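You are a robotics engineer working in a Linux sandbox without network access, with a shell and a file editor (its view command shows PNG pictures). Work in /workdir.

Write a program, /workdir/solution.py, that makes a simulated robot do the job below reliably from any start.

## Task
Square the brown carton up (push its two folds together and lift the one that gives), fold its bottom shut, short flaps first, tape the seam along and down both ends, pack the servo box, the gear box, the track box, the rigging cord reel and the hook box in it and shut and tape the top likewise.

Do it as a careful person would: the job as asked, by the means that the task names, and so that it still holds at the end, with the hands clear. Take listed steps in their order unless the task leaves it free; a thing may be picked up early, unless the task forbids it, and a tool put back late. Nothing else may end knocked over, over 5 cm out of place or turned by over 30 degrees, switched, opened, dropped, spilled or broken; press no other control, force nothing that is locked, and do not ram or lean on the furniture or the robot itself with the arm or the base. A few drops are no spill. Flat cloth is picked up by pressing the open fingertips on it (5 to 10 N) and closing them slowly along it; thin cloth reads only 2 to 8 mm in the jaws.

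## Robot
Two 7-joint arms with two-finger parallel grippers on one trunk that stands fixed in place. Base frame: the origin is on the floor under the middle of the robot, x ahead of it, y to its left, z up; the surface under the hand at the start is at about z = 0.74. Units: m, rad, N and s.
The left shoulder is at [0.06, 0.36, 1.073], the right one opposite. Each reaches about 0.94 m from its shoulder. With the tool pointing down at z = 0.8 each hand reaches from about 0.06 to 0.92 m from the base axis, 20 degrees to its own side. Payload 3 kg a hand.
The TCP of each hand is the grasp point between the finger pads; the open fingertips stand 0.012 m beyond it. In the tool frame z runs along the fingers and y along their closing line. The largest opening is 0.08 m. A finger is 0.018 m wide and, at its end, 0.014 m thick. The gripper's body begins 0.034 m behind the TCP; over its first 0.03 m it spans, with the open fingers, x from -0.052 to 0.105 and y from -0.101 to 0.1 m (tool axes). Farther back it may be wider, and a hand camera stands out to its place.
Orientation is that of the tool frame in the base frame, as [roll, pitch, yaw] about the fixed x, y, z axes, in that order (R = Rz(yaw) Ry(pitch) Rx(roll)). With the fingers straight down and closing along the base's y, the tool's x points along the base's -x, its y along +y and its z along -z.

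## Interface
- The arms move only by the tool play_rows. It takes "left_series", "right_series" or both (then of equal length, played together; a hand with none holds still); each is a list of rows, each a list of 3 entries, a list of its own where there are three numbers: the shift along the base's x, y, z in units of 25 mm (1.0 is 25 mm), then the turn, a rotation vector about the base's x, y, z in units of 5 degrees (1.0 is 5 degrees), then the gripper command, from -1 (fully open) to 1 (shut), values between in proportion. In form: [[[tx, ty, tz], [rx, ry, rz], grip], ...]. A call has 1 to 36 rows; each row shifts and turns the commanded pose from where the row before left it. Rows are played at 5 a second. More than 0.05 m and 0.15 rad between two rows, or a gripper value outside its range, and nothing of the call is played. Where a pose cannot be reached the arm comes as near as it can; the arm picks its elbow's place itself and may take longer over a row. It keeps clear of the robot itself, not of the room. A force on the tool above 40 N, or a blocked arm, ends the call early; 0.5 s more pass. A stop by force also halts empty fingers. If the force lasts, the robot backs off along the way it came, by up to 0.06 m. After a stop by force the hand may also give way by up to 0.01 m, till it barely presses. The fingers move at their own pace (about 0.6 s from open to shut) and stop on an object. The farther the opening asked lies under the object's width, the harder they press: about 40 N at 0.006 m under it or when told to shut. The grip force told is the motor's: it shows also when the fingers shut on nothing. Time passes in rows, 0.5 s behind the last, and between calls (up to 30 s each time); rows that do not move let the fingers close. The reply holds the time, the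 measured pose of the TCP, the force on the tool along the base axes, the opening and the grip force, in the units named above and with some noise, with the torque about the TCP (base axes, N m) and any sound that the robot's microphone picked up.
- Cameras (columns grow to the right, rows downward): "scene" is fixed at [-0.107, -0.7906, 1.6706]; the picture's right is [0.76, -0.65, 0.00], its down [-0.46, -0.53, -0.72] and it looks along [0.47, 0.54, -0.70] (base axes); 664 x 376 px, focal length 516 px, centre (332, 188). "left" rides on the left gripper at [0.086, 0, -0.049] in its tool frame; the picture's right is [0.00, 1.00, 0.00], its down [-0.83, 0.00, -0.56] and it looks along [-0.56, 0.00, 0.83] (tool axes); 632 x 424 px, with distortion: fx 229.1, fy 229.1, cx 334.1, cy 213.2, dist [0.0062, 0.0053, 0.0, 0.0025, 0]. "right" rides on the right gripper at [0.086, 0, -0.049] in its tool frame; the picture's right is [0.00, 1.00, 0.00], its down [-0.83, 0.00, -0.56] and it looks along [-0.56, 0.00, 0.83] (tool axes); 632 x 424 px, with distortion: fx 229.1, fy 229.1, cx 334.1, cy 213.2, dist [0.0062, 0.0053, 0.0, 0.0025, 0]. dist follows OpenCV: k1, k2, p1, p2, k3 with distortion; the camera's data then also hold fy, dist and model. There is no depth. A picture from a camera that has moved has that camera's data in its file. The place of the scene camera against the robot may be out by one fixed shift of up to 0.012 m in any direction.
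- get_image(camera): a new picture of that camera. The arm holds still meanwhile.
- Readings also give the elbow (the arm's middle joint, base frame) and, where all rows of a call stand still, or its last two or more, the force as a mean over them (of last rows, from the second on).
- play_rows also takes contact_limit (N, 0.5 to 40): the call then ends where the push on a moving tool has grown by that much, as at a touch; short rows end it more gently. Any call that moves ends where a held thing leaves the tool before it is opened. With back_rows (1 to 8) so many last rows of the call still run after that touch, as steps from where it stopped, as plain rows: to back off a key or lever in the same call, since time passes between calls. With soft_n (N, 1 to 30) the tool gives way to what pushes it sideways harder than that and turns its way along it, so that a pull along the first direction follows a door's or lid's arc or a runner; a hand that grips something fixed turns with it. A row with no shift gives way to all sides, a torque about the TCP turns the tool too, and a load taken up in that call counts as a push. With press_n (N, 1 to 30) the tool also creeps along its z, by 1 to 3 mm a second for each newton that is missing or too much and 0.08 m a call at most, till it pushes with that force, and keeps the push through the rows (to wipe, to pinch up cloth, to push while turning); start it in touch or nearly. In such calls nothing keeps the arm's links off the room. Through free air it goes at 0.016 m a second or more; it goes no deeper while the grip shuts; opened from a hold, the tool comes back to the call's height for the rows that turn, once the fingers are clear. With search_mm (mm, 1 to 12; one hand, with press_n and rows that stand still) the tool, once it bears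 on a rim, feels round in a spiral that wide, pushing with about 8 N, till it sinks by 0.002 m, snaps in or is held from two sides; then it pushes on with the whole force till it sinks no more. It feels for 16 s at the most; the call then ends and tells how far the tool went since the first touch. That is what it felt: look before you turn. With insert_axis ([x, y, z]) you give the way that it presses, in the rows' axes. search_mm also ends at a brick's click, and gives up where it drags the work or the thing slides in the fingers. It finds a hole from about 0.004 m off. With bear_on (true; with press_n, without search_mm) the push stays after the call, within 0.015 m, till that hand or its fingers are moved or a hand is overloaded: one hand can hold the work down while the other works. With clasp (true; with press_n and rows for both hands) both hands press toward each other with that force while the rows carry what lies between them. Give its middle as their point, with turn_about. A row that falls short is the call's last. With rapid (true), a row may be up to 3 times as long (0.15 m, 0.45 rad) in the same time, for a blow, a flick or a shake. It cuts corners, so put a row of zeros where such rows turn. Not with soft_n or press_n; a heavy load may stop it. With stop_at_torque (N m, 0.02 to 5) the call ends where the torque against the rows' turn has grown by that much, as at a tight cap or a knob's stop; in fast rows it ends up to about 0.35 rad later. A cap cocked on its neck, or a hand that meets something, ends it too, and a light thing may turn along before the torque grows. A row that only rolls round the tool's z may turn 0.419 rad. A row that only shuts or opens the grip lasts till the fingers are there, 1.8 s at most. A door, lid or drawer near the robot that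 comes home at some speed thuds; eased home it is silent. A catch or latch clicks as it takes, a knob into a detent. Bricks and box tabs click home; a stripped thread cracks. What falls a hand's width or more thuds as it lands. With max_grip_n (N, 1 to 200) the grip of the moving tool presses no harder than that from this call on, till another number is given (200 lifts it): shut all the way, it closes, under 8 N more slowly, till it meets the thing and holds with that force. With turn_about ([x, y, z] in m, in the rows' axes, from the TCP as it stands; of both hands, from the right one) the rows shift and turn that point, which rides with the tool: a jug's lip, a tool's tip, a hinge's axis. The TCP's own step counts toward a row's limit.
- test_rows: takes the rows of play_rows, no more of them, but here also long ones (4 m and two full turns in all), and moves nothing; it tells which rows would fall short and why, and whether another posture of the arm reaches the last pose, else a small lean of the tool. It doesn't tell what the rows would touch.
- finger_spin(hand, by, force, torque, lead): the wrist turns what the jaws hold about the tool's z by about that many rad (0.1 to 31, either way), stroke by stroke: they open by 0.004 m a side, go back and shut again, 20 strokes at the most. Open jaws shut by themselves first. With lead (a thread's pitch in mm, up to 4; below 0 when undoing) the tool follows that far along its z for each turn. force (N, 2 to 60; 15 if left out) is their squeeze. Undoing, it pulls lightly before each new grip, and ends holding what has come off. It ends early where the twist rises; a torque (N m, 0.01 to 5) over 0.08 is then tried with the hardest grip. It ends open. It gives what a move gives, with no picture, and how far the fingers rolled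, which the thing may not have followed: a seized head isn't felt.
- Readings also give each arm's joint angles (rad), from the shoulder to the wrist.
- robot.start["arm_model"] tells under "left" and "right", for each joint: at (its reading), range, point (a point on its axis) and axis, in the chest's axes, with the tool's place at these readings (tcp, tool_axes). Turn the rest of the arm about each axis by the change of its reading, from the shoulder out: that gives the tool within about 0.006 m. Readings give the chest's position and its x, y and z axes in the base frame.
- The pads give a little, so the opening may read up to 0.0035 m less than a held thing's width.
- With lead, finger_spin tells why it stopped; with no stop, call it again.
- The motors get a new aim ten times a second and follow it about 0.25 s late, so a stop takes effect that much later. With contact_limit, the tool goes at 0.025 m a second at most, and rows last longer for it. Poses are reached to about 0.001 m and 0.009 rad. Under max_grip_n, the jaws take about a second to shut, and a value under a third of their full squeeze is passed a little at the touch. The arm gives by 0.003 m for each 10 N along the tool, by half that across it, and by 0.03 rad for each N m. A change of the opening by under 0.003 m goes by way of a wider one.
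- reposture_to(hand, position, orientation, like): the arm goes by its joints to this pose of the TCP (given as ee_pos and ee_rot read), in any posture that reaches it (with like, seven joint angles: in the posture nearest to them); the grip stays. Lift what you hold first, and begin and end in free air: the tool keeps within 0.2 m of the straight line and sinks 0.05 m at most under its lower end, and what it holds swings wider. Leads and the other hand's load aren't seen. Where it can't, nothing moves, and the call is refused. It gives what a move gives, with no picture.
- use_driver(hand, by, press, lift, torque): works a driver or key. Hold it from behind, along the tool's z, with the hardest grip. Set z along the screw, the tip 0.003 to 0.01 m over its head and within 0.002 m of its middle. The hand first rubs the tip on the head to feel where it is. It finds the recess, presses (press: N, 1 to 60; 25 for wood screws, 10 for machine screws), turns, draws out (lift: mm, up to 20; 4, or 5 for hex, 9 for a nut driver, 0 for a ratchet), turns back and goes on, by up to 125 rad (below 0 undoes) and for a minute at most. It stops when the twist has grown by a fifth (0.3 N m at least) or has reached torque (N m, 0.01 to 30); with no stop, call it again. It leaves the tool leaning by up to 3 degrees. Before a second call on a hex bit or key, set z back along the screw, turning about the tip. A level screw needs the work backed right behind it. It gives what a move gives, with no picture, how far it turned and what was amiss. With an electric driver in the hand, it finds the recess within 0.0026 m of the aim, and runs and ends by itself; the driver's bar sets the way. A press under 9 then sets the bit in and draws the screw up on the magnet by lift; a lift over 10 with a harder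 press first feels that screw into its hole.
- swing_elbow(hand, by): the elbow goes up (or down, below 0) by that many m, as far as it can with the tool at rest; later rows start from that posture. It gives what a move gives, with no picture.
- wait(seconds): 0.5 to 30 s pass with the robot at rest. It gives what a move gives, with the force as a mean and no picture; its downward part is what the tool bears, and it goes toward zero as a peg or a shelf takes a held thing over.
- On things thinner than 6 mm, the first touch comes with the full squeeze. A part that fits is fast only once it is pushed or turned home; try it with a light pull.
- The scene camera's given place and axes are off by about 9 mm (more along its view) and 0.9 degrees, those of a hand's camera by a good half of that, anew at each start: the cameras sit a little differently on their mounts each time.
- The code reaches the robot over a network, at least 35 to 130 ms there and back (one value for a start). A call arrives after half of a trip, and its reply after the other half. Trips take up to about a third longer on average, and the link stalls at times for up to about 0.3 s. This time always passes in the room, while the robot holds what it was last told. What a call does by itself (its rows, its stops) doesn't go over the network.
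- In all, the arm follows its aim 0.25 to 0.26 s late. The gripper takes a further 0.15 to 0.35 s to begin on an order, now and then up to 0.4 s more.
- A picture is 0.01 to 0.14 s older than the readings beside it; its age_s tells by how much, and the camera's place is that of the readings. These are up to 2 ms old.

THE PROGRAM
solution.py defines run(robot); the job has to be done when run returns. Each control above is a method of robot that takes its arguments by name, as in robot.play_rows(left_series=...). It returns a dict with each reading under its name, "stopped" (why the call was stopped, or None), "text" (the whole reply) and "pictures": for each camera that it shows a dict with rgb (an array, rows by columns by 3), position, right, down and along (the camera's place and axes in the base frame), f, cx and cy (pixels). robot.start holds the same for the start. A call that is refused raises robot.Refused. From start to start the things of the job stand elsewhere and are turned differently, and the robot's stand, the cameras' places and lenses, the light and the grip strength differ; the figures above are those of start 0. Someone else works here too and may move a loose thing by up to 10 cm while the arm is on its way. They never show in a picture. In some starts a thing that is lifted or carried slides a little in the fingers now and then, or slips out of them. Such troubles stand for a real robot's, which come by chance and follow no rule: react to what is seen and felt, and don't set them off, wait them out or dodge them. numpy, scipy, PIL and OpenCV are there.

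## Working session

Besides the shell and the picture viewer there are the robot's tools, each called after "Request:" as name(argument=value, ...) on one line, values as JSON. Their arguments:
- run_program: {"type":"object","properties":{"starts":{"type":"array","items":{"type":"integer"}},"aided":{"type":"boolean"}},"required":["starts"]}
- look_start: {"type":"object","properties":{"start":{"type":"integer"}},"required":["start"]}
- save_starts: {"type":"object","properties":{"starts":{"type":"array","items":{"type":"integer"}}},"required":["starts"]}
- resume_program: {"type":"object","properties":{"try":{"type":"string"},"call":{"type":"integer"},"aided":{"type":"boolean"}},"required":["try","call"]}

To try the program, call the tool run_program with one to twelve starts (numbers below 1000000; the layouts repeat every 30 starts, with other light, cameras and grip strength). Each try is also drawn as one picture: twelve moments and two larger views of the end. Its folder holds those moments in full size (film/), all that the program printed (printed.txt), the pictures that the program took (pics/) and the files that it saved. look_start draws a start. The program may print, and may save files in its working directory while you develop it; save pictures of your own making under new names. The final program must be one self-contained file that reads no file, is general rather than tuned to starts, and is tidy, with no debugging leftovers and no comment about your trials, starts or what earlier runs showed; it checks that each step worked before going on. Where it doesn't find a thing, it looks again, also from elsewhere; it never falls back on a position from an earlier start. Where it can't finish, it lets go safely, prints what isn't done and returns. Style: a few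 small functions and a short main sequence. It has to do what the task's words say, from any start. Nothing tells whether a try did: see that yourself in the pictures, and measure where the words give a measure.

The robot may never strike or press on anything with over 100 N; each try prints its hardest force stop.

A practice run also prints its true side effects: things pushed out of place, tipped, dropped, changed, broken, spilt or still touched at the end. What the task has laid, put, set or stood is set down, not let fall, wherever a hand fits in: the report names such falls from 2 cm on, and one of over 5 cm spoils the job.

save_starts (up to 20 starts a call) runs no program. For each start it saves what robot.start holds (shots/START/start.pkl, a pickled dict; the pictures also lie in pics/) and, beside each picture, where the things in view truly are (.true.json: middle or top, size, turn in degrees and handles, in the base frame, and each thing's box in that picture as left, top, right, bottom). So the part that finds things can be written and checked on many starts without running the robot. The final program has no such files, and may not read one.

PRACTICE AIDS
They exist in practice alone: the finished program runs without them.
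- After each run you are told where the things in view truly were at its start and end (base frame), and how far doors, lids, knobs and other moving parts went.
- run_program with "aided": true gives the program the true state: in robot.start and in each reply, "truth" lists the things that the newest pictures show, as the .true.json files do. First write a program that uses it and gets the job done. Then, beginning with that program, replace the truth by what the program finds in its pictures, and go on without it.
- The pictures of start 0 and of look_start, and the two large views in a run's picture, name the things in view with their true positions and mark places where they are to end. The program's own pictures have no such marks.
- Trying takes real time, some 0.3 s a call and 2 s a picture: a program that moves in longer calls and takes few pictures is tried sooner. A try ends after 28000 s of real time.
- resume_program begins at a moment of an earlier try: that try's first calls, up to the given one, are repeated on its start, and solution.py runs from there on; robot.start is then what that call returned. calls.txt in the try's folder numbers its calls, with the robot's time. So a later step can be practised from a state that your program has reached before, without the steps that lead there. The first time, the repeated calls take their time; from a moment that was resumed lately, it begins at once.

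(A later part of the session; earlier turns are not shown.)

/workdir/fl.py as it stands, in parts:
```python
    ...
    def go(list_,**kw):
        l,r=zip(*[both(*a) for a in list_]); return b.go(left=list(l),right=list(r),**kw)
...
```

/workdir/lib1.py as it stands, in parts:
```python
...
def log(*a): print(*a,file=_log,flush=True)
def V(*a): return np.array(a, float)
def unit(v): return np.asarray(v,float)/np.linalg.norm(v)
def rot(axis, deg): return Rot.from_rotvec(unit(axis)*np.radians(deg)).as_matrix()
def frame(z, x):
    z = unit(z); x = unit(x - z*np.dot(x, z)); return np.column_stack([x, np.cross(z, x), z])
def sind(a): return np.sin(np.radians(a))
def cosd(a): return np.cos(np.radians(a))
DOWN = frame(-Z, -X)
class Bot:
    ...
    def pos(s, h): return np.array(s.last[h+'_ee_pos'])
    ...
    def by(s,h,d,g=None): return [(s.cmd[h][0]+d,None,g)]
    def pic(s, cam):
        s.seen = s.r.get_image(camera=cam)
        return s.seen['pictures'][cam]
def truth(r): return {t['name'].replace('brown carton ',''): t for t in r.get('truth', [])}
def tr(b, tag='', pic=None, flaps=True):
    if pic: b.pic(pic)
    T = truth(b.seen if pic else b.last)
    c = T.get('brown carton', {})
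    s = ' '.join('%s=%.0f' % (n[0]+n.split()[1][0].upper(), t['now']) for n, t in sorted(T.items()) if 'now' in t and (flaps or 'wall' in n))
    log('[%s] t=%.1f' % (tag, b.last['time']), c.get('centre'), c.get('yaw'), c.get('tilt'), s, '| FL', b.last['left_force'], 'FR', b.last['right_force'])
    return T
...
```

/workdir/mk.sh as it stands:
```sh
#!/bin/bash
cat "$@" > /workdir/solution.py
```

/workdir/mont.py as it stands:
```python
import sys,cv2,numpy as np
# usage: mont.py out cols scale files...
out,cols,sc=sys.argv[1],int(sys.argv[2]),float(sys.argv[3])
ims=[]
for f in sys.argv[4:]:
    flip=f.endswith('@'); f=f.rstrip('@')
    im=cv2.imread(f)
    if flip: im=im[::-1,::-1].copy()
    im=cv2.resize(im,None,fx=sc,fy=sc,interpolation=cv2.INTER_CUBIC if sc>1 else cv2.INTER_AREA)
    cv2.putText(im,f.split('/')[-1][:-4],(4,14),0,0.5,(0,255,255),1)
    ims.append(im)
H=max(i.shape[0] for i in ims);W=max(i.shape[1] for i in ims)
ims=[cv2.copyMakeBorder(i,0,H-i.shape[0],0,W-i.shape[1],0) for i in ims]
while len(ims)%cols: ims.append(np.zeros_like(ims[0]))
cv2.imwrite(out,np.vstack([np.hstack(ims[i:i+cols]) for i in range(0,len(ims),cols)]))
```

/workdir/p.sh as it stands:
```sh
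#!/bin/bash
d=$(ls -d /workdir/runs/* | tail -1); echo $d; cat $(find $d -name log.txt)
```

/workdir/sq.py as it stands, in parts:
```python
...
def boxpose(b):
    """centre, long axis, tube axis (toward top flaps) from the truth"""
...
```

Request:
run_program(starts=[3], aided=true)

```text
start 3: the program ran to its end; ended at 59 s after 29 calls; force stops 0; side effects: none; picture: runs/017_start3/film.png
truly, at the start (base frame, m): brown carton middle [0.478, -0.088, 0.742], turned -89.0 degrees; servo box middle [0.428, 0.194, 0.759], turned -87.0 degrees; brown carton inside top [0.438, -0.088, 0.813], turned -89.0 degrees; gear box middle [0.427, 0.094, 0.758], turned -96.0 degrees; track box middle [0.338, 0.187, 0.76], turned -94.0 degrees; rigging cord reel middle [0.337, 0.085, 0.76], turned 89.0 degrees; hook box middle [0.514, 0.128, 0.761], turned -85.0 degrees; brown carton back wall middle [0.479, -0.228, 0.751], turned to 178.0 degrees (shut 90.0, open 0.0); yellow duster middle [0.585, 0.359, 0.756]; brown carton back top flap middle [0.56, -0.227, 0.751], turned to 0.0 degrees (shut 90.0, open 0.0); blue bench towel middle [0.445, 0.39, 0.756]; brown carton right wall middle [0.479, -0.258, 0.744], turned to 2.0 degrees (shut 90.0, open 0.0); brown carton right top flap middle [0.557, -0.257, 0.744], turned to -0.0 degrees (shut 90.0, open 0.0); goods board middle [0.422, 0.144, 0.743], turned -91.0 degrees; brown carton back bottom flap middle [0.398, -0.228, 0.751], turned to 0.0 degrees (shut 90.0, open 0.0); brown carton right bottom flap middle [0.402, -0.258, 0.744], turned to -0.0 degrees (shut 90.0, open 0.0)
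truly, at the end (base frame, m): brown carton middle [0.42, -0.25, 0.856], turned -88.0 degrees; servo box middle [0.428, 0.194, 0.759], turned -87.0 degrees; brown carton inside top [0.492, -0.248, 0.896], turned -88.0 degrees; gear box middle [0.427, 0.094, 0.758], turned -96.0 degrees; track box middle [0.338, 0.187, 0.76], turned -94.0 degrees; rigging cord reel middle [0.337, 0.085, 0.76], turned 89.0 degrees; hook box middle [0.514, 0.128, 0.761], turned -85.0 degrees; brown carton right bottom flap middle [0.495, -0.349, 0.934], turned to 0.0 degrees (shut 90.0, open 0.0); brown carton front bottom flap middle [0.42, -0.25, 0.938], turned to 0.1 degrees (shut 90.0, open 0.0); brown carton right wall middle [0.496, -0.349, 0.856], turned to 90.4 degrees (shut 90.0, open 0.0); brown carton back bottom flap middle [0.564, -0.244, 0.938], turned to 0.0 degrees (shut 90.0, open 0.0); brown carton left bottom flap middle [0.488, -0.145, 0.934], turned to 0.0 degrees (shut 90.0, open 0.0); brown carton back wall middle [0.564, -0.244, 0.856], turned to 89.6 degrees (shut 90.0, open 0.0); brown carton right top flap middle [0.495, -0.349, 0.779], turned to -0.0 degrees (shut 90.0, open 0.0); red tape gun middle [0.485, -0.473, 0.775], turned -1.0 degrees; goods board middle [0.422, 0.144, 0.743], turned -91.0 degrees
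truly, parts that move: brown carton back wall turns from 90 (shut) to 0 (open) degrees: 178 at the start, 45 to 178 on the way, 89.6 at the end; brown carton back top flap turns from 90 (shut) to 0 (open) degrees: 0 at the start, 0 to 0.1 on the way, 0.1 at the end; brown carton right wall turns from 90 (shut) to 0 (open) degrees: 2 at the start, 2 to 135 on the way, 90.4 at the end; brown carton right top flap turns from 90 (shut) to 0 (open) degrees: -0 at the start, -0 to -0 on the way, -0 at the end; brown carton back bottom flap turns from 90 (shut) to 0 (open) degrees: 0 at the start, 0 to 0 on the way, 0 at the end; brown carton right bottom flap turns from 90 (shut) to 0 (open) degrees: -0 at the start, -0 to -0 on the way, 0 at the end; brown carton left wall turns from 90 (shut) to 0 (open) degrees: 2 at the start, 2 to 135 on the way, 90.4 at the end; brown carton left bottom flap turns from 90 (shut) to 0 (open) degrees: 0 at the start, 0 to 0 on the way, 0 at the end
```

```bash
cd /workdir && ./p.sh
```

```text
/workdir/runs/017_start3
[pre] t=6.6 [0.478, -0.089, 0.742] -89.0 0 bW=178 lW=2 rW=2 | FL [-3.8, 22.6, 9.6] FR [2.4, -22.6, 2.7]
[45] t=10.3 [0.479, -0.13, 0.742] -90.0 0 bW=135 lW=45 rW=45 | FL [-1.0, 4.3, 1.2] FR [0.8, -2.7, 1.9]
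    [0.0684 0.0005 0.0139] [-0.2478 -0.0145  0.1183]
[93] t=14.6 [0.482, -0.237, 0.742] -90.0 0 bW=87 lW=93 rW=93 | FL [-0.5, 14.7, 3.1] FR [1.1, -11.7, 3.8]
    [0.0085 0.0019 0.0322] [-0.2361 -0.0126  0.1571]
[cap] t=17.4 [0.489, -0.261, 0.742] -86.0 0 bW=78 lW=102 rW=102 | FL [0.8, 1.6, 0.4] FR [0.5, 0.2, 3.1]
    [0.0087 0.0004 0.0326] [-0.2184 -0.004   0.1562]
[leftoff] t=20.0 [0.489, -0.261, 0.742] -86.0 0 bW=78 lW=102 rW=102 | FL [0.2, -0.7, -0.5] FR [0.4, -0.8, 2.6]
[111] t=22.4 [0.49, -0.25, 0.742] -87.0 0 bW=66 lW=114 rW=114 | FL [-0.7, -0.3, 1.3] FR [-0.2, -0.1, 0.9]
    [-0.1688 -0.0046  0.147 ]
[135] t=25.0 [0.492, -0.244, 0.742] -88.0 0 bW=45 lW=135 rW=135 | FL [0.0, 0.7, 0.5] FR [-0.3, -5.0, 12.4]
    [-0.1199 -0.0027  0.1181]
[held] t=27.5 [0.492, -0.244, 0.742] -87.0 0 bW=45 lW=135 rW=135 | FL [-0.1, 0.2, -0.5] FR [-0.7, -3.7, 11.6]
[114] t=30.1 [0.491, -0.244, 0.742] -87.0 0 bW=68 lW=112 rW=112 | FL [-0.9, 0.9, 0.7] FR [-1.7, -0.6, 1.3]
[102] t=31.9 [0.491, -0.244, 0.742] -87.0 0 bW=80 lW=100 rW=100 | FL [0.7, -0.1, 0.6] FR [0.1, -0.3, 2.9]
[rel] t=37.9 [0.491, -0.244, 0.742] -87.0 0 bB=0 bT=0 bW=93 rB=0 rT=-0 rW=87 | FL [-1.7, 0.3, -0.1] FR [-0.3, -0.2, -0.1]
[ 0.492  -0.2476  0.8135] [-0.0399  0.9992  0.005 ] [ 0.9992  0.04   -0.    ] 87.1
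[clamp] t=46.6 [0.491, -0.246, 0.742] -87.0 0 bB=0 bW=91 lB=-0 lT=-0 lW=89 rB=0 rW=89 | FL [-0.9, 6.6, 0.7] FR [0.8, -7.5, 0.4]
[rolled] t=51.2 [0.421, -0.25, 0.858] -88.0 90 bB=0 bW=89 lB=0 lT=-0 lW=91 rB=0 rT=-0 rW=91 | FL [0.3, 9.3, -0.5] FR [1.3, -9.5, 0.1]
[done] t=58.4 [0.42, -0.25, 0.856] -88.0 90 bB=0 bW=90 fB=0 lB=0 rB=0 rT=-0 rW=90 | FL [0.2, 0.5, -0.7] FR [0.9, -0.2, -0.8]
(array([ 0.4925, -0.247 ,  0.856 ]), array([-0.025 ,  0.9997,  0.    ]), array([-0., -0., -1.]), 90.4)
```

```bash
cd /workdir && cat >> sq.py <<'E'
def flap_pose(hinge,n,f,s,t,g=-.5,back=0):
    z=n*cosd(t)-Z*sind(t); N=n*cosd(f)-Z*sind(f)
    tip=hinge+s*(n*sind(f)+Z*cosd(f))-N*(.003+back+.009*abs(sind(f-t)))
    return (tip-z*.012,frame(z,Z),g)
E
cat > e2.py <<'E'
def run(robot):
    b = Bot(robot)
    c,u,w,th=boxpose(b); log(c,u,w,th); u[2]=0; u=unit(u)
    def both(L,**kw):
        b.go(left=[flap_pose(c+u*.1+Z*.0425,-u,*a) for a in L],right=[flap_pose(c-u*.1+Z*.0425,u,*a) for a in L],**kw)
    both([(0,.13,30,-.5,.03),(0,.03,30,-.5,.02)])
    def fold(f,t,s,hold):
        both([(a,np.interp(a,[0,90],[.03,s]),np.interp(a,[90,max(f,91)],[30,t])) for a in list(range(0,f,10))+[f]],v=.01,still=3); tr(b,'at %d'%f,'scene')
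        if hold: b.last=robot.wait(seconds=hold); tr(b,'held')
        both([(a,s,30) for a in range(f,-1,-10)]+[(0,.03,30,-.5,.02)],v=.01,still=3); tr(b,'off')
    fold(45,30,.02,0); fold(90,30,.02,0); fold(90,30,.02,20); fold(118,30,.02,0); fold(135,45,.014,0)
E
./mk.sh lib1.py sq.py fl.py e2.py
```

```text
(no output)
```

Request:
resume_program(try="017_start3", call=29, aided=true)

```text
start 3: the program ran to its end; ended at 120 s after 18 calls; force stops 0; side effects: none; picture: runs/018_start3/film.png
truly, at the start (base frame, m): brown carton middle [0.478, -0.088, 0.742], turned -89.0 degrees; servo box middle [0.428, 0.194, 0.759], turned -87.0 degrees; brown carton inside top [0.438, -0.088, 0.813], turned -89.0 degrees; gear box middle [0.427, 0.094, 0.758], turned -96.0 degrees; track box middle [0.338, 0.187, 0.76], turned -94.0 degrees; rigging cord reel middle [0.337, 0.085, 0.76], turned 89.0 degrees; hook box middle [0.514, 0.128, 0.761], turned -85.0 degrees; brown carton back wall middle [0.479, -0.228, 0.751], turned to 178.0 degrees (shut 90.0, open 0.0); yellow duster middle [0.585, 0.359, 0.756]; brown carton back top flap middle [0.56, -0.227, 0.751], turned to 0.0 degrees (shut 90.0, open 0.0); blue bench towel middle [0.445, 0.39, 0.756]; brown carton right wall middle [0.479, -0.258, 0.744], turned to 2.0 degrees (shut 90.0, open 0.0); brown carton right top flap middle [0.557, -0.257, 0.744], turned to -0.0 degrees (shut 90.0, open 0.0); goods board middle [0.422, 0.144, 0.743], turned -91.0 degrees; brown carton back bottom flap middle [0.398, -0.228, 0.751], turned to 0.0 degrees (shut 90.0, open 0.0); brown carton right bottom flap middle [0.402, -0.258, 0.744], turned to -0.0 degrees (shut 90.0, open 0.0)
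truly, at the end (base frame, m): brown carton middle [0.42, -0.249, 0.856], turned -88.0 degrees; servo box middle [0.428, 0.194, 0.759], turned -87.0 degrees; brown carton inside top [0.492, -0.247, 0.896], turned -88.0 degrees; gear box middle [0.427, 0.094, 0.758], turned -96.0 degrees; track box middle [0.338, 0.187, 0.76], turned -94.0 degrees; rigging cord reel middle [0.337, 0.085, 0.76], turned 89.0 degrees; hook box middle [0.514, 0.128, 0.761], turned -85.0 degrees; brown carton right bottom flap middle [0.495, -0.319, 0.916], turned to 59.5 degrees (shut 90.0, open 0.0); brown carton left bottom flap middle [0.49, -0.176, 0.917], turned to 58.2 degrees (shut 90.0, open 0.0); brown carton right wall middle [0.495, -0.349, 0.856], turned to 89.4 degrees (shut 90.0, open 0.0); brown carton left wall middle [0.489, -0.146, 0.856], turned to 89.4 degrees (shut 90.0, open 0.0); brown carton back bottom flap middle [0.564, -0.246, 0.938], turned to 0.0 degrees (shut 90.0, open 0.0); brown carton front bottom flap middle [0.42, -0.249, 0.938], turned to 0.2 degrees (shut 90.0, open 0.0); brown carton right top flap middle [0.495, -0.349, 0.779], turned to -0.0 degrees (shut 90.0, open 0.0); brown carton left top flap middle [0.489, -0.146, 0.779], turned to -0.0 degrees (shut 90.0, open 0.0); brown carton back wall middle [0.564, -0.246, 0.856], turned to 90.6 degrees (shut 90.0, open 0.0)
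truly, parts that move: brown carton back wall turns from 90 (shut) to 0 (open) degrees: 178 at the start, 45 to 178 on the way, 90.6 at the end; brown carton back top flap turns from 90 (shut) to 0 (open) degrees: 0 at the start, 0 to 0.5 on the way, 0.5 at the end; brown carton right wall turns from 90 (shut) to 0 (open) degrees: 2 at the start, 2 to 135 on the way, 89.4 at the end; brown carton right top flap turns from 90 (shut) to 0 (open) degrees: -0 at the start, -0 to -0 on the way, -0 at the end; brown carton back bottom flap turns from 90 (shut) to 0 (open) degrees: 0 at the start, 0 to 0 on the way, 0 at the end; brown carton right bottom flap turns from 90 (shut) to 0 (open) degrees: -0 at the start, -0 to 106.9 on the way, 59.5 at the end; brown carton left wall turns from 90 (shut) to 0 (open) degrees: 2 at the start, 2 to 135 on the way, 89.4 at the end; brown carton left bottom flap turns from 90 (shut) to 0 (open) degrees: 0 at the start, 0 to 102.1 on the way, 58.2 at the end
```

```bash
cd /workdir && ./p.sh
```

```text
/workdir/runs/018_start3
[ 0.4925 -0.247   0.856 ] [-0.025   0.9997  0.    ] [-0. -0. -1.] 90.5
[at 45] t=64.9 [0.422, -0.25, 0.856] -89.0 90 bB=0 bW=90 fB=0 lB=29 lT=-0 lW=90 rB=30 rT=-0 rW=90 | FL [0.3, 3.0, 6.9] FR [-1.8, -4.9, 7.7]
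[off] t=67.7 [0.421, -0.25, 0.856] -89.0 90 bB=0 bW=90 fB=0 lB=12 lT=-0 lW=90 rB=12 rT=-0 rW=90 | FL [0.8, -0.4, 0.9] FR [0.2, -0.4, 0.3]
[at 90] t=71.1 [0.421, -0.249, 0.856] -88.0 90 bB=0 bW=90 fB=0 lB=67 lT=-0 lW=90 rB=69 rT=-0 rW=90 | FL [0.2, -0.7, 10.4] FR [0.5, 2.0, 11.2]
[off] t=75.0 [0.421, -0.249, 0.856] -88.0 90 bB=0 bW=90 fB=0 lB=33 lT=-0 lW=90 rB=34 rT=-0 rW=90 | FL [0.1, -0.6, 0.1] FR [-0.1, -0.5, 0.0]
[at 90] t=78.3 [0.422, -0.249, 0.856] -88.0 90 bB=0 bW=90 fB=0 lB=65 lT=-0 lW=90 rB=71 rT=-0 rW=90 | FL [1.7, 1.1, 10.6] FR [-1.1, 0.8, 10.2]
[held] t=99.0 [0.422, -0.249, 0.856] -88.0 90 bB=0 bW=90 fB=0 lB=66 lT=-0 lW=90 rB=72 rT=-0 rW=90 | FL [2.7, 0.8, 9.4] FR [-0.8, 0.0, 9.3]
[off] t=102.8 [0.421, -0.249, 0.856] -88.0 90 bB=0 bW=90 fB=0 lB=37 lT=-0 lW=90 rB=42 rT=-0 rW=90 | FL [0.5, -0.1, 1.0] FR [0.2, 0.2, 0.4]
[at 118] t=106.7 [0.422, -0.249, 0.856] -88.0 90 bB=0 bW=90 fB=0 lB=102 lT=-0 lW=90 rB=102 rT=-0 rW=90 | FL [0.7, 0.3, 9.0] FR [-0.5, -1.2, 7.8]
[off] t=111.0 [0.421, -0.25, 0.856] -88.0 90 bB=0 bW=90 fB=0 lB=53 lT=-0 lW=90 rB=53 rT=-0 rW=90 | FL [0.5, 0.1, 0.5] FR [0.2, -0.2, 0.4]
[at 135] t=115.4 [0.421, -0.249, 0.856] -88.0 90 bB=0 bT=0 bW=90 fB=0 lB=102 lT=-0 lW=90 rT=-0 rW=90 | FL [-0.5, 1.1, 11.5] FR [0.1, 1.6, 11.9]
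[off] t=120.2 [0.42, -0.249, 0.856] -88.0 90 bB=0 bW=91 fB=0 lB=58 lT=-0 lW=89 rT=-0 rW=89 | FL [-0.3, -0.2, 0.4] FR [0.0, 0.8, 0.2]
```

```bash
cd /workdir && cat > e2.py <<'E'
def run(robot):
    b = Bot(robot)
    b.go(left=b.by('left',V(0,.05,.12)),right=b.by('right',V(0,-.05,.12)))
    b.go(left=[(V(.4,.1,1.1),DOWN)],right=[(V(.5,-.42,1.1),DOWN)])
    c,u,w,th=boxpose(b); log(c,u,w,th); u[2]=0; u=unit(u); w=np.cross(u,Z)
    def both(L,**kw):
        b.go(left=[flap_pose(c-w*.07+Z*.046,w,*a) for a in L],right=[flap_pose(c+w*.07+Z*.046,-w,*a) for a in L],**kw)
    # near hand: camera ahead, far hand: camera toward the robot
    b.go(left=[(V(.36,-.1,1.1),rot(Z,-90)@DOWN),(V(.36,-.2,1.1),rot(Z,-175)@DOWN)],right=[(V(.62,-.3,1.1),DOWN)])
    both([(0,.13,45,-.9,.03),(0,.045,45,-.9,.02)]); log(b.last['left_joint angles'],b.last['right_joint angles'])
    for f0 in range(0,90,15):
        both([(a,np.interp(a,[0,90],[.045,.035]),45,-.9) for a in (f0+5,f0+10,f0+15)],v=.01,still=3); tr(b,f0+15,'scene' if f0 in(0,30,75) else None)
        if b.last['stopped']: break
    b.last=robot.wait(seconds=10); tr(b,'held')
    both([(a,np.interp(a,[0,90],[.045,.035]),45,-.9) for a in range(f0+15,-1,-10)],v=.01,still=3); tr(b,'off','scene')
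E
./mk.sh lib1.py sq.py fl.py e2.py
```

```text
(no output)
```

Request:
resume_program(try="018_start3", call=47, aided=true)

```text
start 3: the program ran to its end; ended at 149 s after 11 calls; force stops 2, the hardest at 46 N; side effects: kit carton back bottom is still touched; kit carton front bottom is still touched; picture: runs/019_start3/film.png
truly, at the start (base frame, m): brown carton middle [0.478, -0.088, 0.742], turned -89.0 degrees; servo box middle [0.428, 0.194, 0.759], turned -87.0 degrees; brown carton inside top [0.438, -0.088, 0.813], turned -89.0 degrees; gear box middle [0.427, 0.094, 0.758], turned -96.0 degrees; track box middle [0.338, 0.187, 0.76], turned -94.0 degrees; rigging cord reel middle [0.337, 0.085, 0.76], turned 89.0 degrees; hook box middle [0.514, 0.128, 0.761], turned -85.0 degrees; brown carton back wall middle [0.479, -0.228, 0.751], turned to 178.0 degrees (shut 90.0, open 0.0); yellow duster middle [0.585, 0.359, 0.756]; brown carton back top flap middle [0.56, -0.227, 0.751], turned to 0.0 degrees (shut 90.0, open 0.0); blue bench towel middle [0.445, 0.39, 0.756]; brown carton right wall middle [0.479, -0.258, 0.744], turned to 2.0 degrees (shut 90.0, open 0.0); brown carton right top flap middle [0.557, -0.257, 0.744], turned to -0.0 degrees (shut 90.0, open 0.0); goods board middle [0.422, 0.144, 0.743], turned -91.0 degrees; brown carton back bottom flap middle [0.398, -0.228, 0.751], turned to 0.0 degrees (shut 90.0, open 0.0); brown carton right bottom flap middle [0.402, -0.258, 0.744], turned to -0.0 degrees (shut 90.0, open 0.0)
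truly, at the end (base frame, m): brown carton middle [0.416, -0.253, 0.856], turned -89.0 degrees; servo box middle [0.428, 0.194, 0.759], turned -87.0 degrees; brown carton inside top [0.488, -0.251, 0.896], turned -89.0 degrees; gear box middle [0.427, 0.094, 0.758], turned -96.0 degrees; track box middle [0.338, 0.187, 0.76], turned -94.0 degrees; rigging cord reel middle [0.337, 0.085, 0.76], turned 89.0 degrees; hook box middle [0.514, 0.128, 0.761], turned -85.0 degrees; brown carton back bottom flap middle [0.556, -0.249, 0.938], turned to 5.4 degrees (shut 90.0, open 0.0); brown carton front bottom flap middle [0.419, -0.253, 0.938], turned to 5.2 degrees (shut 90.0, open 0.0); brown carton back wall middle [0.56, -0.249, 0.857], turned to 90.2 degrees (shut 90.0, open 0.0); brown carton left bottom flap middle [0.486, -0.179, 0.917], turned to 58.2 degrees (shut 90.0, open 0.0); brown carton right bottom flap middle [0.489, -0.322, 0.916], turned to 59.9 degrees (shut 90.0, open 0.0); brown carton left wall middle [0.486, -0.149, 0.857], turned to 89.8 degrees (shut 90.0, open 0.0); brown carton right wall middle [0.49, -0.353, 0.857], turned to 89.8 degrees (shut 90.0, open 0.0); brown carton back top flap middle [0.559, -0.249, 0.775], turned to 0.6 degrees (shut 90.0, open 0.0); brown carton front top flap middle [0.415, -0.253, 0.775], turned to -1.1 degrees (shut 90.0, open 0.0)
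truly, parts that move: brown carton back wall turns from 90 (shut) to 0 (open) degrees: 178 at the start, 89.5 to 178 on the way, 90.2 at the end; brown carton back top flap turns from 90 (shut) to 0 (open) degrees: 0 at the start, 0 to 0.6 on the way, 0.6 at the end; brown carton right wall turns from 90 (shut) to 0 (open) degrees: 2 at the start, 2 to 90.5 on the way, 89.8 at the end; brown carton right top flap turns from 90 (shut) to 0 (open) degrees: -0 at the start, -0 to -0 on the way, -0 at the end; brown carton back bottom flap turns from 90 (shut) to 0 (open) degrees: 0 at the start, 0 to 5.6 on the way, 5.4 at the end; brown carton right bottom flap turns from 90 (shut) to 0 (open) degrees: -0 at the start, -0 to 108.5 on the way, 59.9 at the end; brown carton front bottom flap turns from 90 (shut) to 0 (open) degrees: 0.2 at the start, 0.2 to 5.5 on the way, 5.2 at the end; brown carton left bottom flap turns from 90 (shut) to 0 (open) degrees: 0 at the start, 0 to 103.3 on the way, 58.2 at the end
```

```bash
cd /workdir && ./p.sh; python3 mont.py v/a.png 2 1 $(ls runs/019_start3/pics/*_scene.png | tail -4)
```

```text
/workdir/runs/019_start3
[ 0.4925 -0.245   0.856 ] [-0.025   0.9997  0.    ] [-0. -0. -1.] 88.5
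TXT ['left hand out of reach, approached as far as the arm can: row 23 (row 23: the arm would meet the other arm; short by 0.009 m and 0.14 rad)']
OFF left [-0.0003  0.0102 -0.0006] 0.164 [0.232, 0.353, 0.967, 1.702, -0.304, 1.246, -1.623]
[0.686, 0.579, 0.637, 1.773, -1.325, 1.105, -1.103] [-0.22, 0.724, 0.532, 1.407, -0.134, 1.862, 0.321]
[15] t=135.5 [0.419, -0.249, 0.856] -89.0 90 bB=6 bT=0 bW=90 fB=6 fT=1 lB=58 lW=90 rB=60 rW=90 | FL [-17.7, -0.8, 1.6] FR [18.5, 2.4, 1.7]
STOP stopped in row 4 (left hand): the force on the tool passed its limit at 46 N (the readings are from after the stop); the commanded pose is now the mea
[30] t=136.9 [0.417, -0.251, 0.856] -89.0 90 bB=5 bT=0 bW=90 fB=5 fT=1 lB=58 lW=90 rB=60 rW=90 | FL [-2.7, 0.8, 1.1] FR [2.9, -0.3, 0.8]
[held] t=147.4 [0.416, -0.252, 0.856] -89.0 90 bB=5 bT=0 bW=90 fB=5 fT=1 lB=58 lW=90 rB=60 rW=90 | FL [-2.5, 0.0, 1.1] FR [3.9, -0.5, 0.3]
STOP stopped in row 4 (left hand): the force on the tool passed its limit at 44 N (the readings are from after the stop); the commanded pose is now the mea
[off] t=148.7 [0.416, -0.252, 0.856] -89.0 90 bB=5 bT=1 bW=90 fB=5 fT=-1 lB=58 lW=90 rB=60 rW=90 | FL [-4.6, -0.3, 2.2] FR [5.0, 1.3, -0.5]
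```

View /workdir/v/a.png

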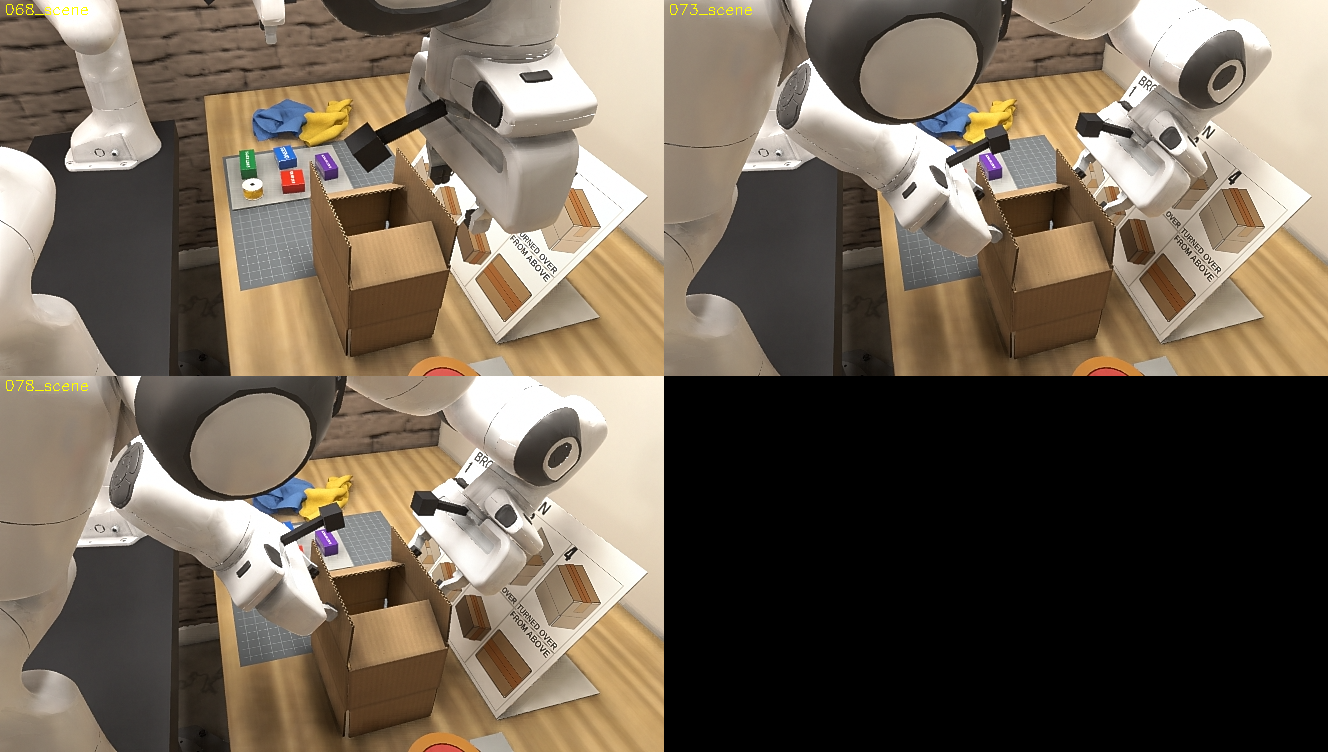

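```bash
cd /workdir && cat > e2.py <<'E'
def run(robot):
    b = Bot(robot)
    def edge():
        T=truth(b.last)
        if 'front bottom flap' not in T: b.pic('scene'); T=truth(b.seen)
        if 'front bottom flap' not in T: b.pic('right'); T=truth(b.seen)
        f=T['front bottom flap']; p=V(*f['pivot']); d=unit(V(*f['centre'])-p); a=unit(V(*f['axis'])); a*=np.sign(a[1])
        return V(*f['centre'])+d*.035-np.cross(a,Z)*.0015,a
    b.pic('scene')
    def probe(tag,h,off,yaw,gap):
        e,a=edge(); n=np.cross(a,Z); R=rot(Z,yaw)@frame(-Z,-n)
        p=e+a*off-Z*h
        b.go(right=[(p-n*.12+Z*.02,R,1),(p-n*(gap+.045),R)]); b.go(right=[(p-n*gap,R)],v=.006,still=3)
        e2,a=edge(); q=b.pos('right'); log(tag,'h %.3f'%(e2[2]-q[2]),'dist %.4f'%((e2-q)@np.cross(a,Z)),'gap',gap,'moved',(e2-e).round(3),b.last['right_force'])
        b.go(right=[(p-n*.12,R)],v=.006)
    for h,gap in ((.03,.012),(.04,.014),(.05,.018),(.064,.025),(.08,.03),(.1,.035),(.12,.04)): probe('back',h,0,0,gap)
    for h,gap in ((.042,.005),(.06,.012)): probe('backend',h,-.16,0,gap)
E
./mk.sh lib1.py sq.py fl.py e2.py
```

```text
(no output)
```

Request:
resume_program(try="017_start3", call=29, aided=true)

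```text
start 3: the program ran to its end; ended at 131 s after 28 calls; force stops 0; side effects: none; picture: runs/020_start3/film.png
truly, at the start (base frame, m): brown carton middle [0.478, -0.088, 0.742], turned -89.0 degrees; servo box middle [0.428, 0.194, 0.759], turned -87.0 degrees; brown carton inside top [0.438, -0.088, 0.813], turned -89.0 degrees; gear box middle [0.427, 0.094, 0.758], turned -96.0 degrees; track box middle [0.338, 0.187, 0.76], turned -94.0 degrees; rigging cord reel middle [0.337, 0.085, 0.76], turned 89.0 degrees; hook box middle [0.514, 0.128, 0.761], turned -85.0 degrees; brown carton back wall middle [0.479, -0.228, 0.751], turned to 178.0 degrees (shut 90.0, open 0.0); yellow duster middle [0.585, 0.359, 0.756]; brown carton back top flap middle [0.56, -0.227, 0.751], turned to 0.0 degrees (shut 90.0, open 0.0); blue bench towel middle [0.445, 0.39, 0.756]; brown carton right wall middle [0.479, -0.258, 0.744], turned to 2.0 degrees (shut 90.0, open 0.0); brown carton right top flap middle [0.557, -0.257, 0.744], turned to -0.0 degrees (shut 90.0, open 0.0); goods board middle [0.422, 0.144, 0.743], turned -91.0 degrees; brown carton back bottom flap middle [0.398, -0.228, 0.751], turned to 0.0 degrees (shut 90.0, open 0.0); brown carton right bottom flap middle [0.402, -0.258, 0.744], turned to -0.0 degrees (shut 90.0, open 0.0)
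truly, at the end (base frame, m): brown carton middle [0.512, -0.237, 0.856], turned -90.0 degrees; servo box middle [0.428, 0.194, 0.759], turned -87.0 degrees; brown carton inside top [0.584, -0.236, 0.896], turned -90.0 degrees; gear box middle [0.427, 0.094, 0.758], turned -96.0 degrees; track box middle [0.338, 0.187, 0.76], turned -94.0 degrees; rigging cord reel middle [0.337, 0.085, 0.76], turned 89.0 degrees; hook box middle [0.514, 0.128, 0.761], turned -85.0 degrees; red tape gun middle [0.485, -0.473, 0.775], turned -1.0 degrees; brown carton right bottom flap middle [0.584, -0.346, 0.934], turned to 0.0 degrees (shut 90.0, open 0.0); brown carton front bottom flap middle [0.513, -0.237, 0.938], turned to 1.1 degrees (shut 90.0, open 0.0); tape gun board middle [0.483, -0.473, 0.743], turned -91.0 degrees; brown carton right wall middle [0.584, -0.346, 0.856], turned to 83.5 degrees (shut 90.0, open 0.0); brown carton right top flap middle [0.584, -0.346, 0.779], turned to -0.0 degrees (shut 90.0, open 0.0); brown carton front top flap middle [0.512, -0.237, 0.775], turned to 0.1 degrees (shut 90.0, open 0.0); brown carton back bottom flap middle [0.655, -0.252, 0.938], turned to 0.0 degrees (shut 90.0, open 0.0); brown carton back wall middle [0.655, -0.252, 0.856], turned to 96.5 degrees (shut 90.0, open 0.0)
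truly, parts that move: brown carton back wall turns from 90 (shut) to 0 (open) degrees: 178 at the start, 89.5 to 178 on the way, 96.5 at the end; brown carton back top flap turns from 90 (shut) to 0 (open) degrees: 0 at the start, 0 to 0 on the way, 0 at the end; brown carton right wall turns from 90 (shut) to 0 (open) degrees: 2 at the start, 2 to 90.5 on the way, 83.5 at the end; brown carton right top flap turns from 90 (shut) to 0 (open) degrees: -0 at the start, -0 to -0 on the way, -0 at the end; brown carton back bottom flap turns from 90 (shut) to 0 (open) degrees: 0 at the start, 0 to 0 on the way, 0 at the end; brown carton right bottom flap turns from 90 (shut) to 0 (open) degrees: -0 at the start, -0 to -0 on the way, 0 at the end; brown carton front bottom flap turns from 90 (shut) to 0 (open) degrees: 0.2 at the start, 0.2 to 1.1 on the way, 1.1 at the end; brown carton left bottom flap turns from 90 (shut) to 0 (open) degrees: 0 at the start, 0 to 0 on the way, 0 at the end
```

```bash
cd /workdir && ./p.sh
```

```text
/workdir/runs/020_start3
back h 0.029 dist 0.0130 gap 0.012 moved [0. 0. 0.] [0.8, -0.4, -0.6]
back h 0.039 dist 0.0177 gap 0.014 moved [0.002 0.001 0.   ] [-0.6, 0.3, 0.1]
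back h 0.050 dist 0.0531 gap 0.018 moved [ 0.034  0.003 -0.   ] [-0.5, 0.0, -0.2]
back h 0.063 dist 0.0525 gap 0.025 moved [0.026 0.001 0.   ] [0.3, -0.1, -0.4]
back h 0.079 dist 0.0532 gap 0.03 moved [ 0.022  0.    -0.   ] [0.7, -0.1, 0.6]
back h 0.107 dist 0.0574 gap 0.035 moved [0.021 0.003 0.008] [-0.5, -0.2, -0.2]
back h 0.129 dist 0.0588 gap 0.04 moved [0.017 0.003 0.009] [-0.5, 0.3, 0.5]
backend h 0.047 dist 0.0180 gap 0.005 moved [0.011 0.001 0.006] [-0.7, 0.3, 0.4]
backend h 0.062 dist 0.0178 gap 0.012 moved [0.003 0.002 0.003] [0.4, -0.4, 0.3]
```

```bash
cd /workdir && cat > e2.py <<'E'
def run(robot):
    b = Bot(robot)
    c,u,w,th=boxpose(b); log(c,u,w,th); u[2]=0; u=unit(u)
    def both(L,**kw):
        b.go(left=[flap_pose(c+u*.1+Z*.0425,-u,*a) for a in L],right=[flap_pose(c-u*.1+Z*.0425,u,*a) for a in L],**kw)
    both([(0,.13,30,-.5,.03),(0,.03,30,-.5,.02)])
    S=lambda a:np.interp(a,[0,60,90,135],[.035,.03,.027,.022])
    Tt=lambda a:np.interp(a,[0,100,135],[30,30,46])
    both([(a,S(a),Tt(a)) for a in range(0,121,10)],v=.01,still=3); tr(b,120,'scene')
    for bk in (0,-.002,-.004,-.006):
        both([(135,S(135),46,-.5,bk)],v=.01,still=3); tr(b,bk)
    def off():
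        both([(a,S(a),Tt(a)) for a in range(130,39,-10)],v=.01,still=3); tr(b,'off')
    def on(bk):
        both([(a,S(a),Tt(a)) for a in range(50,131,10)]+[(135,S(135),46,-.5,bk)],v=.01,still=3); tr(b,'on')
    off(); on(-.006); off(); on(-.006); b.last=robot.wait(seconds=30); tr(b,'held'); off()
    b.last=robot.wait(seconds=30); tr(b,'later','scene')
E
./mk.sh lib1.py sq.py fl.py e2.py
```

```text
(no output)
```

Request:
resume_program(try="017_start3", call=29, aided=true)

```text
start 3: the program ran to its end; ended at 149 s after 16 calls; force stops 0; side effects: none; picture: runs/021_start3/film.png
truly, at the start (base frame, m): brown carton middle [0.478, -0.088, 0.742], turned -89.0 degrees; servo box middle [0.428, 0.194, 0.759], turned -87.0 degrees; brown carton inside top [0.438, -0.088, 0.813], turned -89.0 degrees; gear box middle [0.427, 0.094, 0.758], turned -96.0 degrees; track box middle [0.338, 0.187, 0.76], turned -94.0 degrees; rigging cord reel middle [0.337, 0.085, 0.76], turned 89.0 degrees; hook box middle [0.514, 0.128, 0.761], turned -85.0 degrees; brown carton back wall middle [0.479, -0.228, 0.751], turned to 178.0 degrees (shut 90.0, open 0.0); yellow duster middle [0.585, 0.359, 0.756]; brown carton back top flap middle [0.56, -0.227, 0.751], turned to 0.0 degrees (shut 90.0, open 0.0); blue bench towel middle [0.445, 0.39, 0.756]; brown carton right wall middle [0.479, -0.258, 0.744], turned to 2.0 degrees (shut 90.0, open 0.0); brown carton right top flap middle [0.557, -0.257, 0.744], turned to -0.0 degrees (shut 90.0, open 0.0); goods board middle [0.422, 0.144, 0.743], turned -91.0 degrees; brown carton back bottom flap middle [0.398, -0.228, 0.751], turned to 0.0 degrees (shut 90.0, open 0.0); brown carton right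 bottom flap middle [0.402, -0.258, 0.744], turned to -0.0 degrees (shut 90.0, open 0.0)
truly, at the end (base frame, m): brown carton middle [0.42, -0.249, 0.856], turned -88.0 degrees; servo box middle [0.428, 0.194, 0.759], turned -87.0 degrees; brown carton inside top [0.492, -0.247, 0.896], turned -88.0 degrees; gear box middle [0.427, 0.094, 0.758], turned -96.0 degrees; track box middle [0.338, 0.187, 0.76], turned -94.0 degrees; rigging cord reel middle [0.337, 0.085, 0.76], turned 89.0 degrees; hook box middle [0.514, 0.128, 0.761], turned -85.0 degrees; brown carton left bottom flap middle [0.489, -0.181, 0.904], turned to 81.3 degrees (shut 90.0, open 0.0); brown carton right bottom flap middle [0.494, -0.314, 0.904], turned to 81.3 degrees (shut 90.0, open 0.0); brown carton left wall middle [0.488, -0.146, 0.856], turned to 89.2 degrees (shut 90.0, open 0.0); brown carton right wall middle [0.495, -0.349, 0.856], turned to 89.2 degrees (shut 90.0, open 0.0); brown carton front bottom flap middle [0.42, -0.249, 0.938], turned to 0.1 degrees (shut 90.0, open 0.0); brown carton back bottom flap middle [0.564, -0.246, 0.938], turned to 0.0 degrees (shut 90.0, open 0.0); brown carton back wall middle [0.564, -0.246, 0.856], turned to 90.8 degrees (shut 90.0, open 0.0); brown carton left top flap middle [0.488, -0.146, 0.779], turned to -0.0 degrees (shut 90.0, open 0.0); brown carton right top flap middle [0.495, -0.349, 0.779], turned to -0.0 degrees (shut 90.0, open 0.0)
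truly, parts that move: brown carton back wall turns from 90 (shut) to 0 (open) degrees: 178 at the start, 89.5 to 178 on the way, 90.8 at the end; brown carton back top flap turns from 90 (shut) to 0 (open) degrees: 0 at the start, 0 to 0 on the way, 0 at the end; brown carton right wall turns from 90 (shut) to 0 (open) degrees: 2 at the start, 2 to 90.5 on the way, 89.2 at the end; brown carton right top flap turns from 90 (shut) to 0 (open) degrees: -0 at the start, -0 to -0 on the way, -0 at the end; brown carton back bottom flap turns from 90 (shut) to 0 (open) degrees: 0 at the start, 0 to 0 on the way, 0 at the end; brown carton right bottom flap turns from 90 (shut) to 0 (open) degrees: -0 at the start, -0 to 134.6 on the way, 81.3 at the end; brown carton front bottom flap turns from 90 (shut) to 0 (open) degrees: 0.2 at the start, 0.1 to 0.2 on the way, 0.1 at the end; brown carton left bottom flap turns from 90 (shut) to 0 (open) degrees: 0 at the start, 0 to 134.7 on the way, 81.3 at the end
```

```bash
cd /workdir && ./p.sh
```

```text
/workdir/runs/021_start3
[ 0.4925 -0.247   0.856 ] [-0.025   0.9997  0.    ] [-0. -0. -1.] 90.5
[120] t=66.5 [0.421, -0.25, 0.856] -88.0 90 bB=0 bW=91 fB=0 lB=107 lT=-0 lW=89 rB=103 rT=-0 rW=89 | FL [0.6, -2.8, 6.0] FR [-1.0, 3.2, 6.0]
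[0] t=67.9 [0.421, -0.25, 0.856] -88.0 90 bB=0 bW=91 fB=0 lB=121 lT=-0 lW=89 rB=118 rT=-0 rW=89 | FL [-0.7, -2.9, 6.3] FR [-0.8, 1.6, 7.6]
[-0.002] t=69.3 [0.421, -0.25, 0.856] -88.0 90 bB=0 bW=91 fB=0 lB=125 lT=-0 lW=89 rB=122 rT=-0 rW=89 | FL [0.3, -4.9, 5.0] FR [0.3, 2.8, 5.7]
[-0.004] t=70.6 [0.421, -0.25, 0.856] -88.0 90 bB=0 bW=91 fB=0 lB=131 lT=-0 lW=89 rB=127 rT=-0 rW=89 | FL [0.7, -5.5, 3.4] FR [0.6, 2.3, 5.9]
[-0.006] t=72.0 [0.421, -0.25, 0.856] -88.0 90 bB=0 bW=91 fB=0 lB=135 lT=-0 lW=89 rB=134 rT=-0 rW=89 | FL [-0.5, -6.0, 6.4] FR [-0.7, 2.8, 5.4]
[off] t=75.2 [0.421, -0.249, 0.856] -88.0 90 bB=0 bW=91 fB=0 lB=76 lT=-0 lW=89 rB=74 rT=-0 rW=89 | FL [0.6, -0.3, -0.7] FR [0.0, -0.3, 0.3]
[on] t=78.4 [0.42, -0.249, 0.856] -88.0 90 bB=0 bW=91 fB=0 lB=135 lT=-0 lW=89 rB=134 rT=-0 rW=89 | FL [0.7, -4.3, 4.0] FR [-0.8, 4.6, 5.7]
[off] t=81.5 [0.42, -0.249, 0.856] -88.0 90 bB=0 bW=91 fB=0 lB=78 lT=-0 lW=89 rB=76 rT=-0 rW=89 | FL [0.1, 0.2, -0.9] FR [-0.5, -0.1, -0.7]
[on] t=84.7 [0.42, -0.249, 0.856] -88.0 90 bB=0 bW=91 fB=0 lB=135 lT=-0 lW=89 rB=135 rT=-0 rW=89 | FL [0.4, -5.6, 5.0] FR [-0.8, 5.7, 5.6]
[held] t=115.3 [0.42, -0.249, 0.856] -88.0 90 bB=0 bW=91 fB=0 lB=135 lT=-0 lW=89 rB=135 rT=-0 rW=89 | FL [-0.3, -6.1, 5.2] FR [-0.3, 5.3, 5.7]
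[off] t=118.5 [0.42, -0.249, 0.856] -88.0 90 bB=0 bW=91 fB=0 lB=81 lT=-0 lW=89 rB=81 rT=-0 rW=89 | FL [1.0, -0.2, 0.3] FR [0.8, 0.5, 0.7]
[later] t=149.0 [0.42, -0.249, 0.856] -88.0 90 bB=0 bW=91 fB=0 lB=81 lT=-0 lW=89 rB=81 rT=-0 rW=89 | FL [-0.4, 0.2, 0.7] FR [0.2, -0.6, 0.2]
```

```bash
cd /workdir && cat > e2.py <<'E'
def run(robot):
    b = Bot(robot)
    b.go(left=b.by('left',V(0,.07,.1)),right=b.by('right',V(0,-.07,.1)))
    b.go(left=[(V(.4,.1,1.1),DOWN)],right=[(V(.5,-.42,1.1),DOWN)])
    c,u,w,th=boxpose(b); log(c,u,w,th); u[2]=0; u=unit(u); w=np.cross(u,Z)
    def both(L,**kw):
        b.go(left=[flap_pose(c-w*.07+Z*.046,w,*a) for a in L],right=[flap_pose(c+w*.07+Z*.046,-w,*a) for a in L],**kw)
    b.go(left=[(V(.36,-.05,1.1),rot(Z,-90)@DOWN),(V(.36,-.15,1.1),frame(X-Z,Z))],right=[(V(.62,-.3,1.1),frame(-X-Z,Z))])
    both([(0,.13,40,-.9,.03),(0,.05,40,-.9,.02)]); log(b.last['left_joint angles'],b.last['right_joint angles'])
    S=lambda a:np.interp(a,[0,40,90],[.055,.05,.035])
    for f0 in range(0,90,9):
        both([(a,S(a),40,-.9) for a in (f0+3,f0+6,f0+9)],v=.01,still=3); tr(b,f0+9,'scene' if f0 in(0,81) else None)
        if b.last['stopped']: break
    b.last=robot.wait(seconds=30); tr(b,'held')
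    both([(a,S(a),40,-.9) for a in range(f0+9,-1,-10)],v=.01,still=3); tr(b,'off','scene')
E
./mk.sh lib1.py sq.py fl.py e2.py
```

```text
(no output)
```

Request:
resume_program(try="021_start3", call=45, aided=true)

```text
start 3: the program ran to its end; ended at 215 s after 20 calls; force stops 0; side effects: none; picture: runs/022_start3/film.png
truly, at the start (base frame, m): brown carton middle [0.478, -0.088, 0.742], turned -89.0 degrees; servo box middle [0.428, 0.194, 0.759], turned -87.0 degrees; brown carton inside top [0.438, -0.088, 0.813], turned -89.0 degrees; gear box middle [0.427, 0.094, 0.758], turned -96.0 degrees; track box middle [0.338, 0.187, 0.76], turned -94.0 degrees; rigging cord reel middle [0.337, 0.085, 0.76], turned 89.0 degrees; hook box middle [0.514, 0.128, 0.761], turned -85.0 degrees; brown carton back wall middle [0.479, -0.228, 0.751], turned to 178.0 degrees (shut 90.0, open 0.0); yellow duster middle [0.585, 0.359, 0.756]; brown carton back top flap middle [0.56, -0.227, 0.751], turned to 0.0 degrees (shut 90.0, open 0.0); blue bench towel middle [0.445, 0.39, 0.756]; brown carton right wall middle [0.479, -0.258, 0.744], turned to 2.0 degrees (shut 90.0, open 0.0); brown carton right top flap middle [0.557, -0.257, 0.744], turned to -0.0 degrees (shut 90.0, open 0.0); goods board middle [0.422, 0.144, 0.743], turned -91.0 degrees; brown carton back bottom flap middle [0.398, -0.228, 0.751], turned to 0.0 degrees (shut 90.0, open 0.0); brown carton right bottom flap middle [0.402, -0.258, 0.744], turned to -0.0 degrees (shut 90.0, open 0.0)
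truly, at the end (base frame, m): brown carton middle [0.421, -0.249, 0.856], turned -89.0 degrees; servo box middle [0.428, 0.194, 0.759], turned -87.0 degrees; gear box middle [0.427, 0.094, 0.758], turned -96.0 degrees; track box middle [0.338, 0.187, 0.76], turned -94.0 degrees; rigging cord reel middle [0.337, 0.085, 0.76], turned 89.0 degrees; hook box middle [0.514, 0.128, 0.761], turned -85.0 degrees; brown carton back bottom flap middle [0.537, -0.247, 0.925], turned to 49.5 degrees (shut 90.0, open 0.0); brown carton front bottom flap middle [0.448, -0.249, 0.925], turned to 50.1 degrees (shut 90.0, open 0.0); brown carton back wall middle [0.565, -0.247, 0.856], turned to 90.3 degrees (shut 90.0, open 0.0); brown carton right bottom flap middle [0.494, -0.314, 0.9], turned to 86.9 degrees (shut 90.0, open 0.0); brown carton left bottom flap middle [0.491, -0.182, 0.9], turned to 86.9 degrees (shut 90.0, open 0.0); brown carton right wall middle [0.495, -0.35, 0.856], turned to 89.7 degrees (shut 90.0, open 0.0); brown carton left wall middle [0.491, -0.146, 0.856], turned to 89.7 degrees (shut 90.0, open 0.0); brown carton front top flap middle [0.421, -0.249, 0.775], turned to 0.5 degrees (shut 90.0, open 0.0); brown carton back top flap middle [0.564, -0.247, 0.775], turned to 1.2 degrees (shut 90.0, open 0.0); leaflet middle [0.75, -0.175, 0.873], turned -90.0 degrees
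truly, parts that move: brown carton back wall turns from 90 (shut) to 0 (open) degrees: 178 at the start, 89.5 to 178 on the way, 90.3 at the end; brown carton back top flap turns from 90 (shut) to 0 (open) degrees: 0 at the start, 0 to 1.7 on the way, 1.2 at the end; brown carton right wall turns from 90 (shut) to 0 (open) degrees: 2 at the start, 2 to 90.5 on the way, 89.7 at the end; brown carton right top flap turns from 90 (shut) to 0 (open) degrees: -0 at the start, -0 to -0 on the way, -0 at the end; brown carton back bottom flap turns from 90 (shut) to 0 (open) degrees: 0 at the start, 0 to 84.8 on the way, 49.5 at the end; brown carton right bottom flap turns from 90 (shut) to 0 (open) degrees: -0 at the start, -0 to 134.6 on the way, 86.9 at the end; brown carton front bottom flap turns from 90 (shut) to 0 (open) degrees: 0.2 at the start, 0.2 to 85.7 on the way, 50.1 at the end; brown carton left bottom flap turns from 90 (shut) to 0 (open) degrees: 0 at the start, 0 to 134.7 on the way, 86.9 at the end
```

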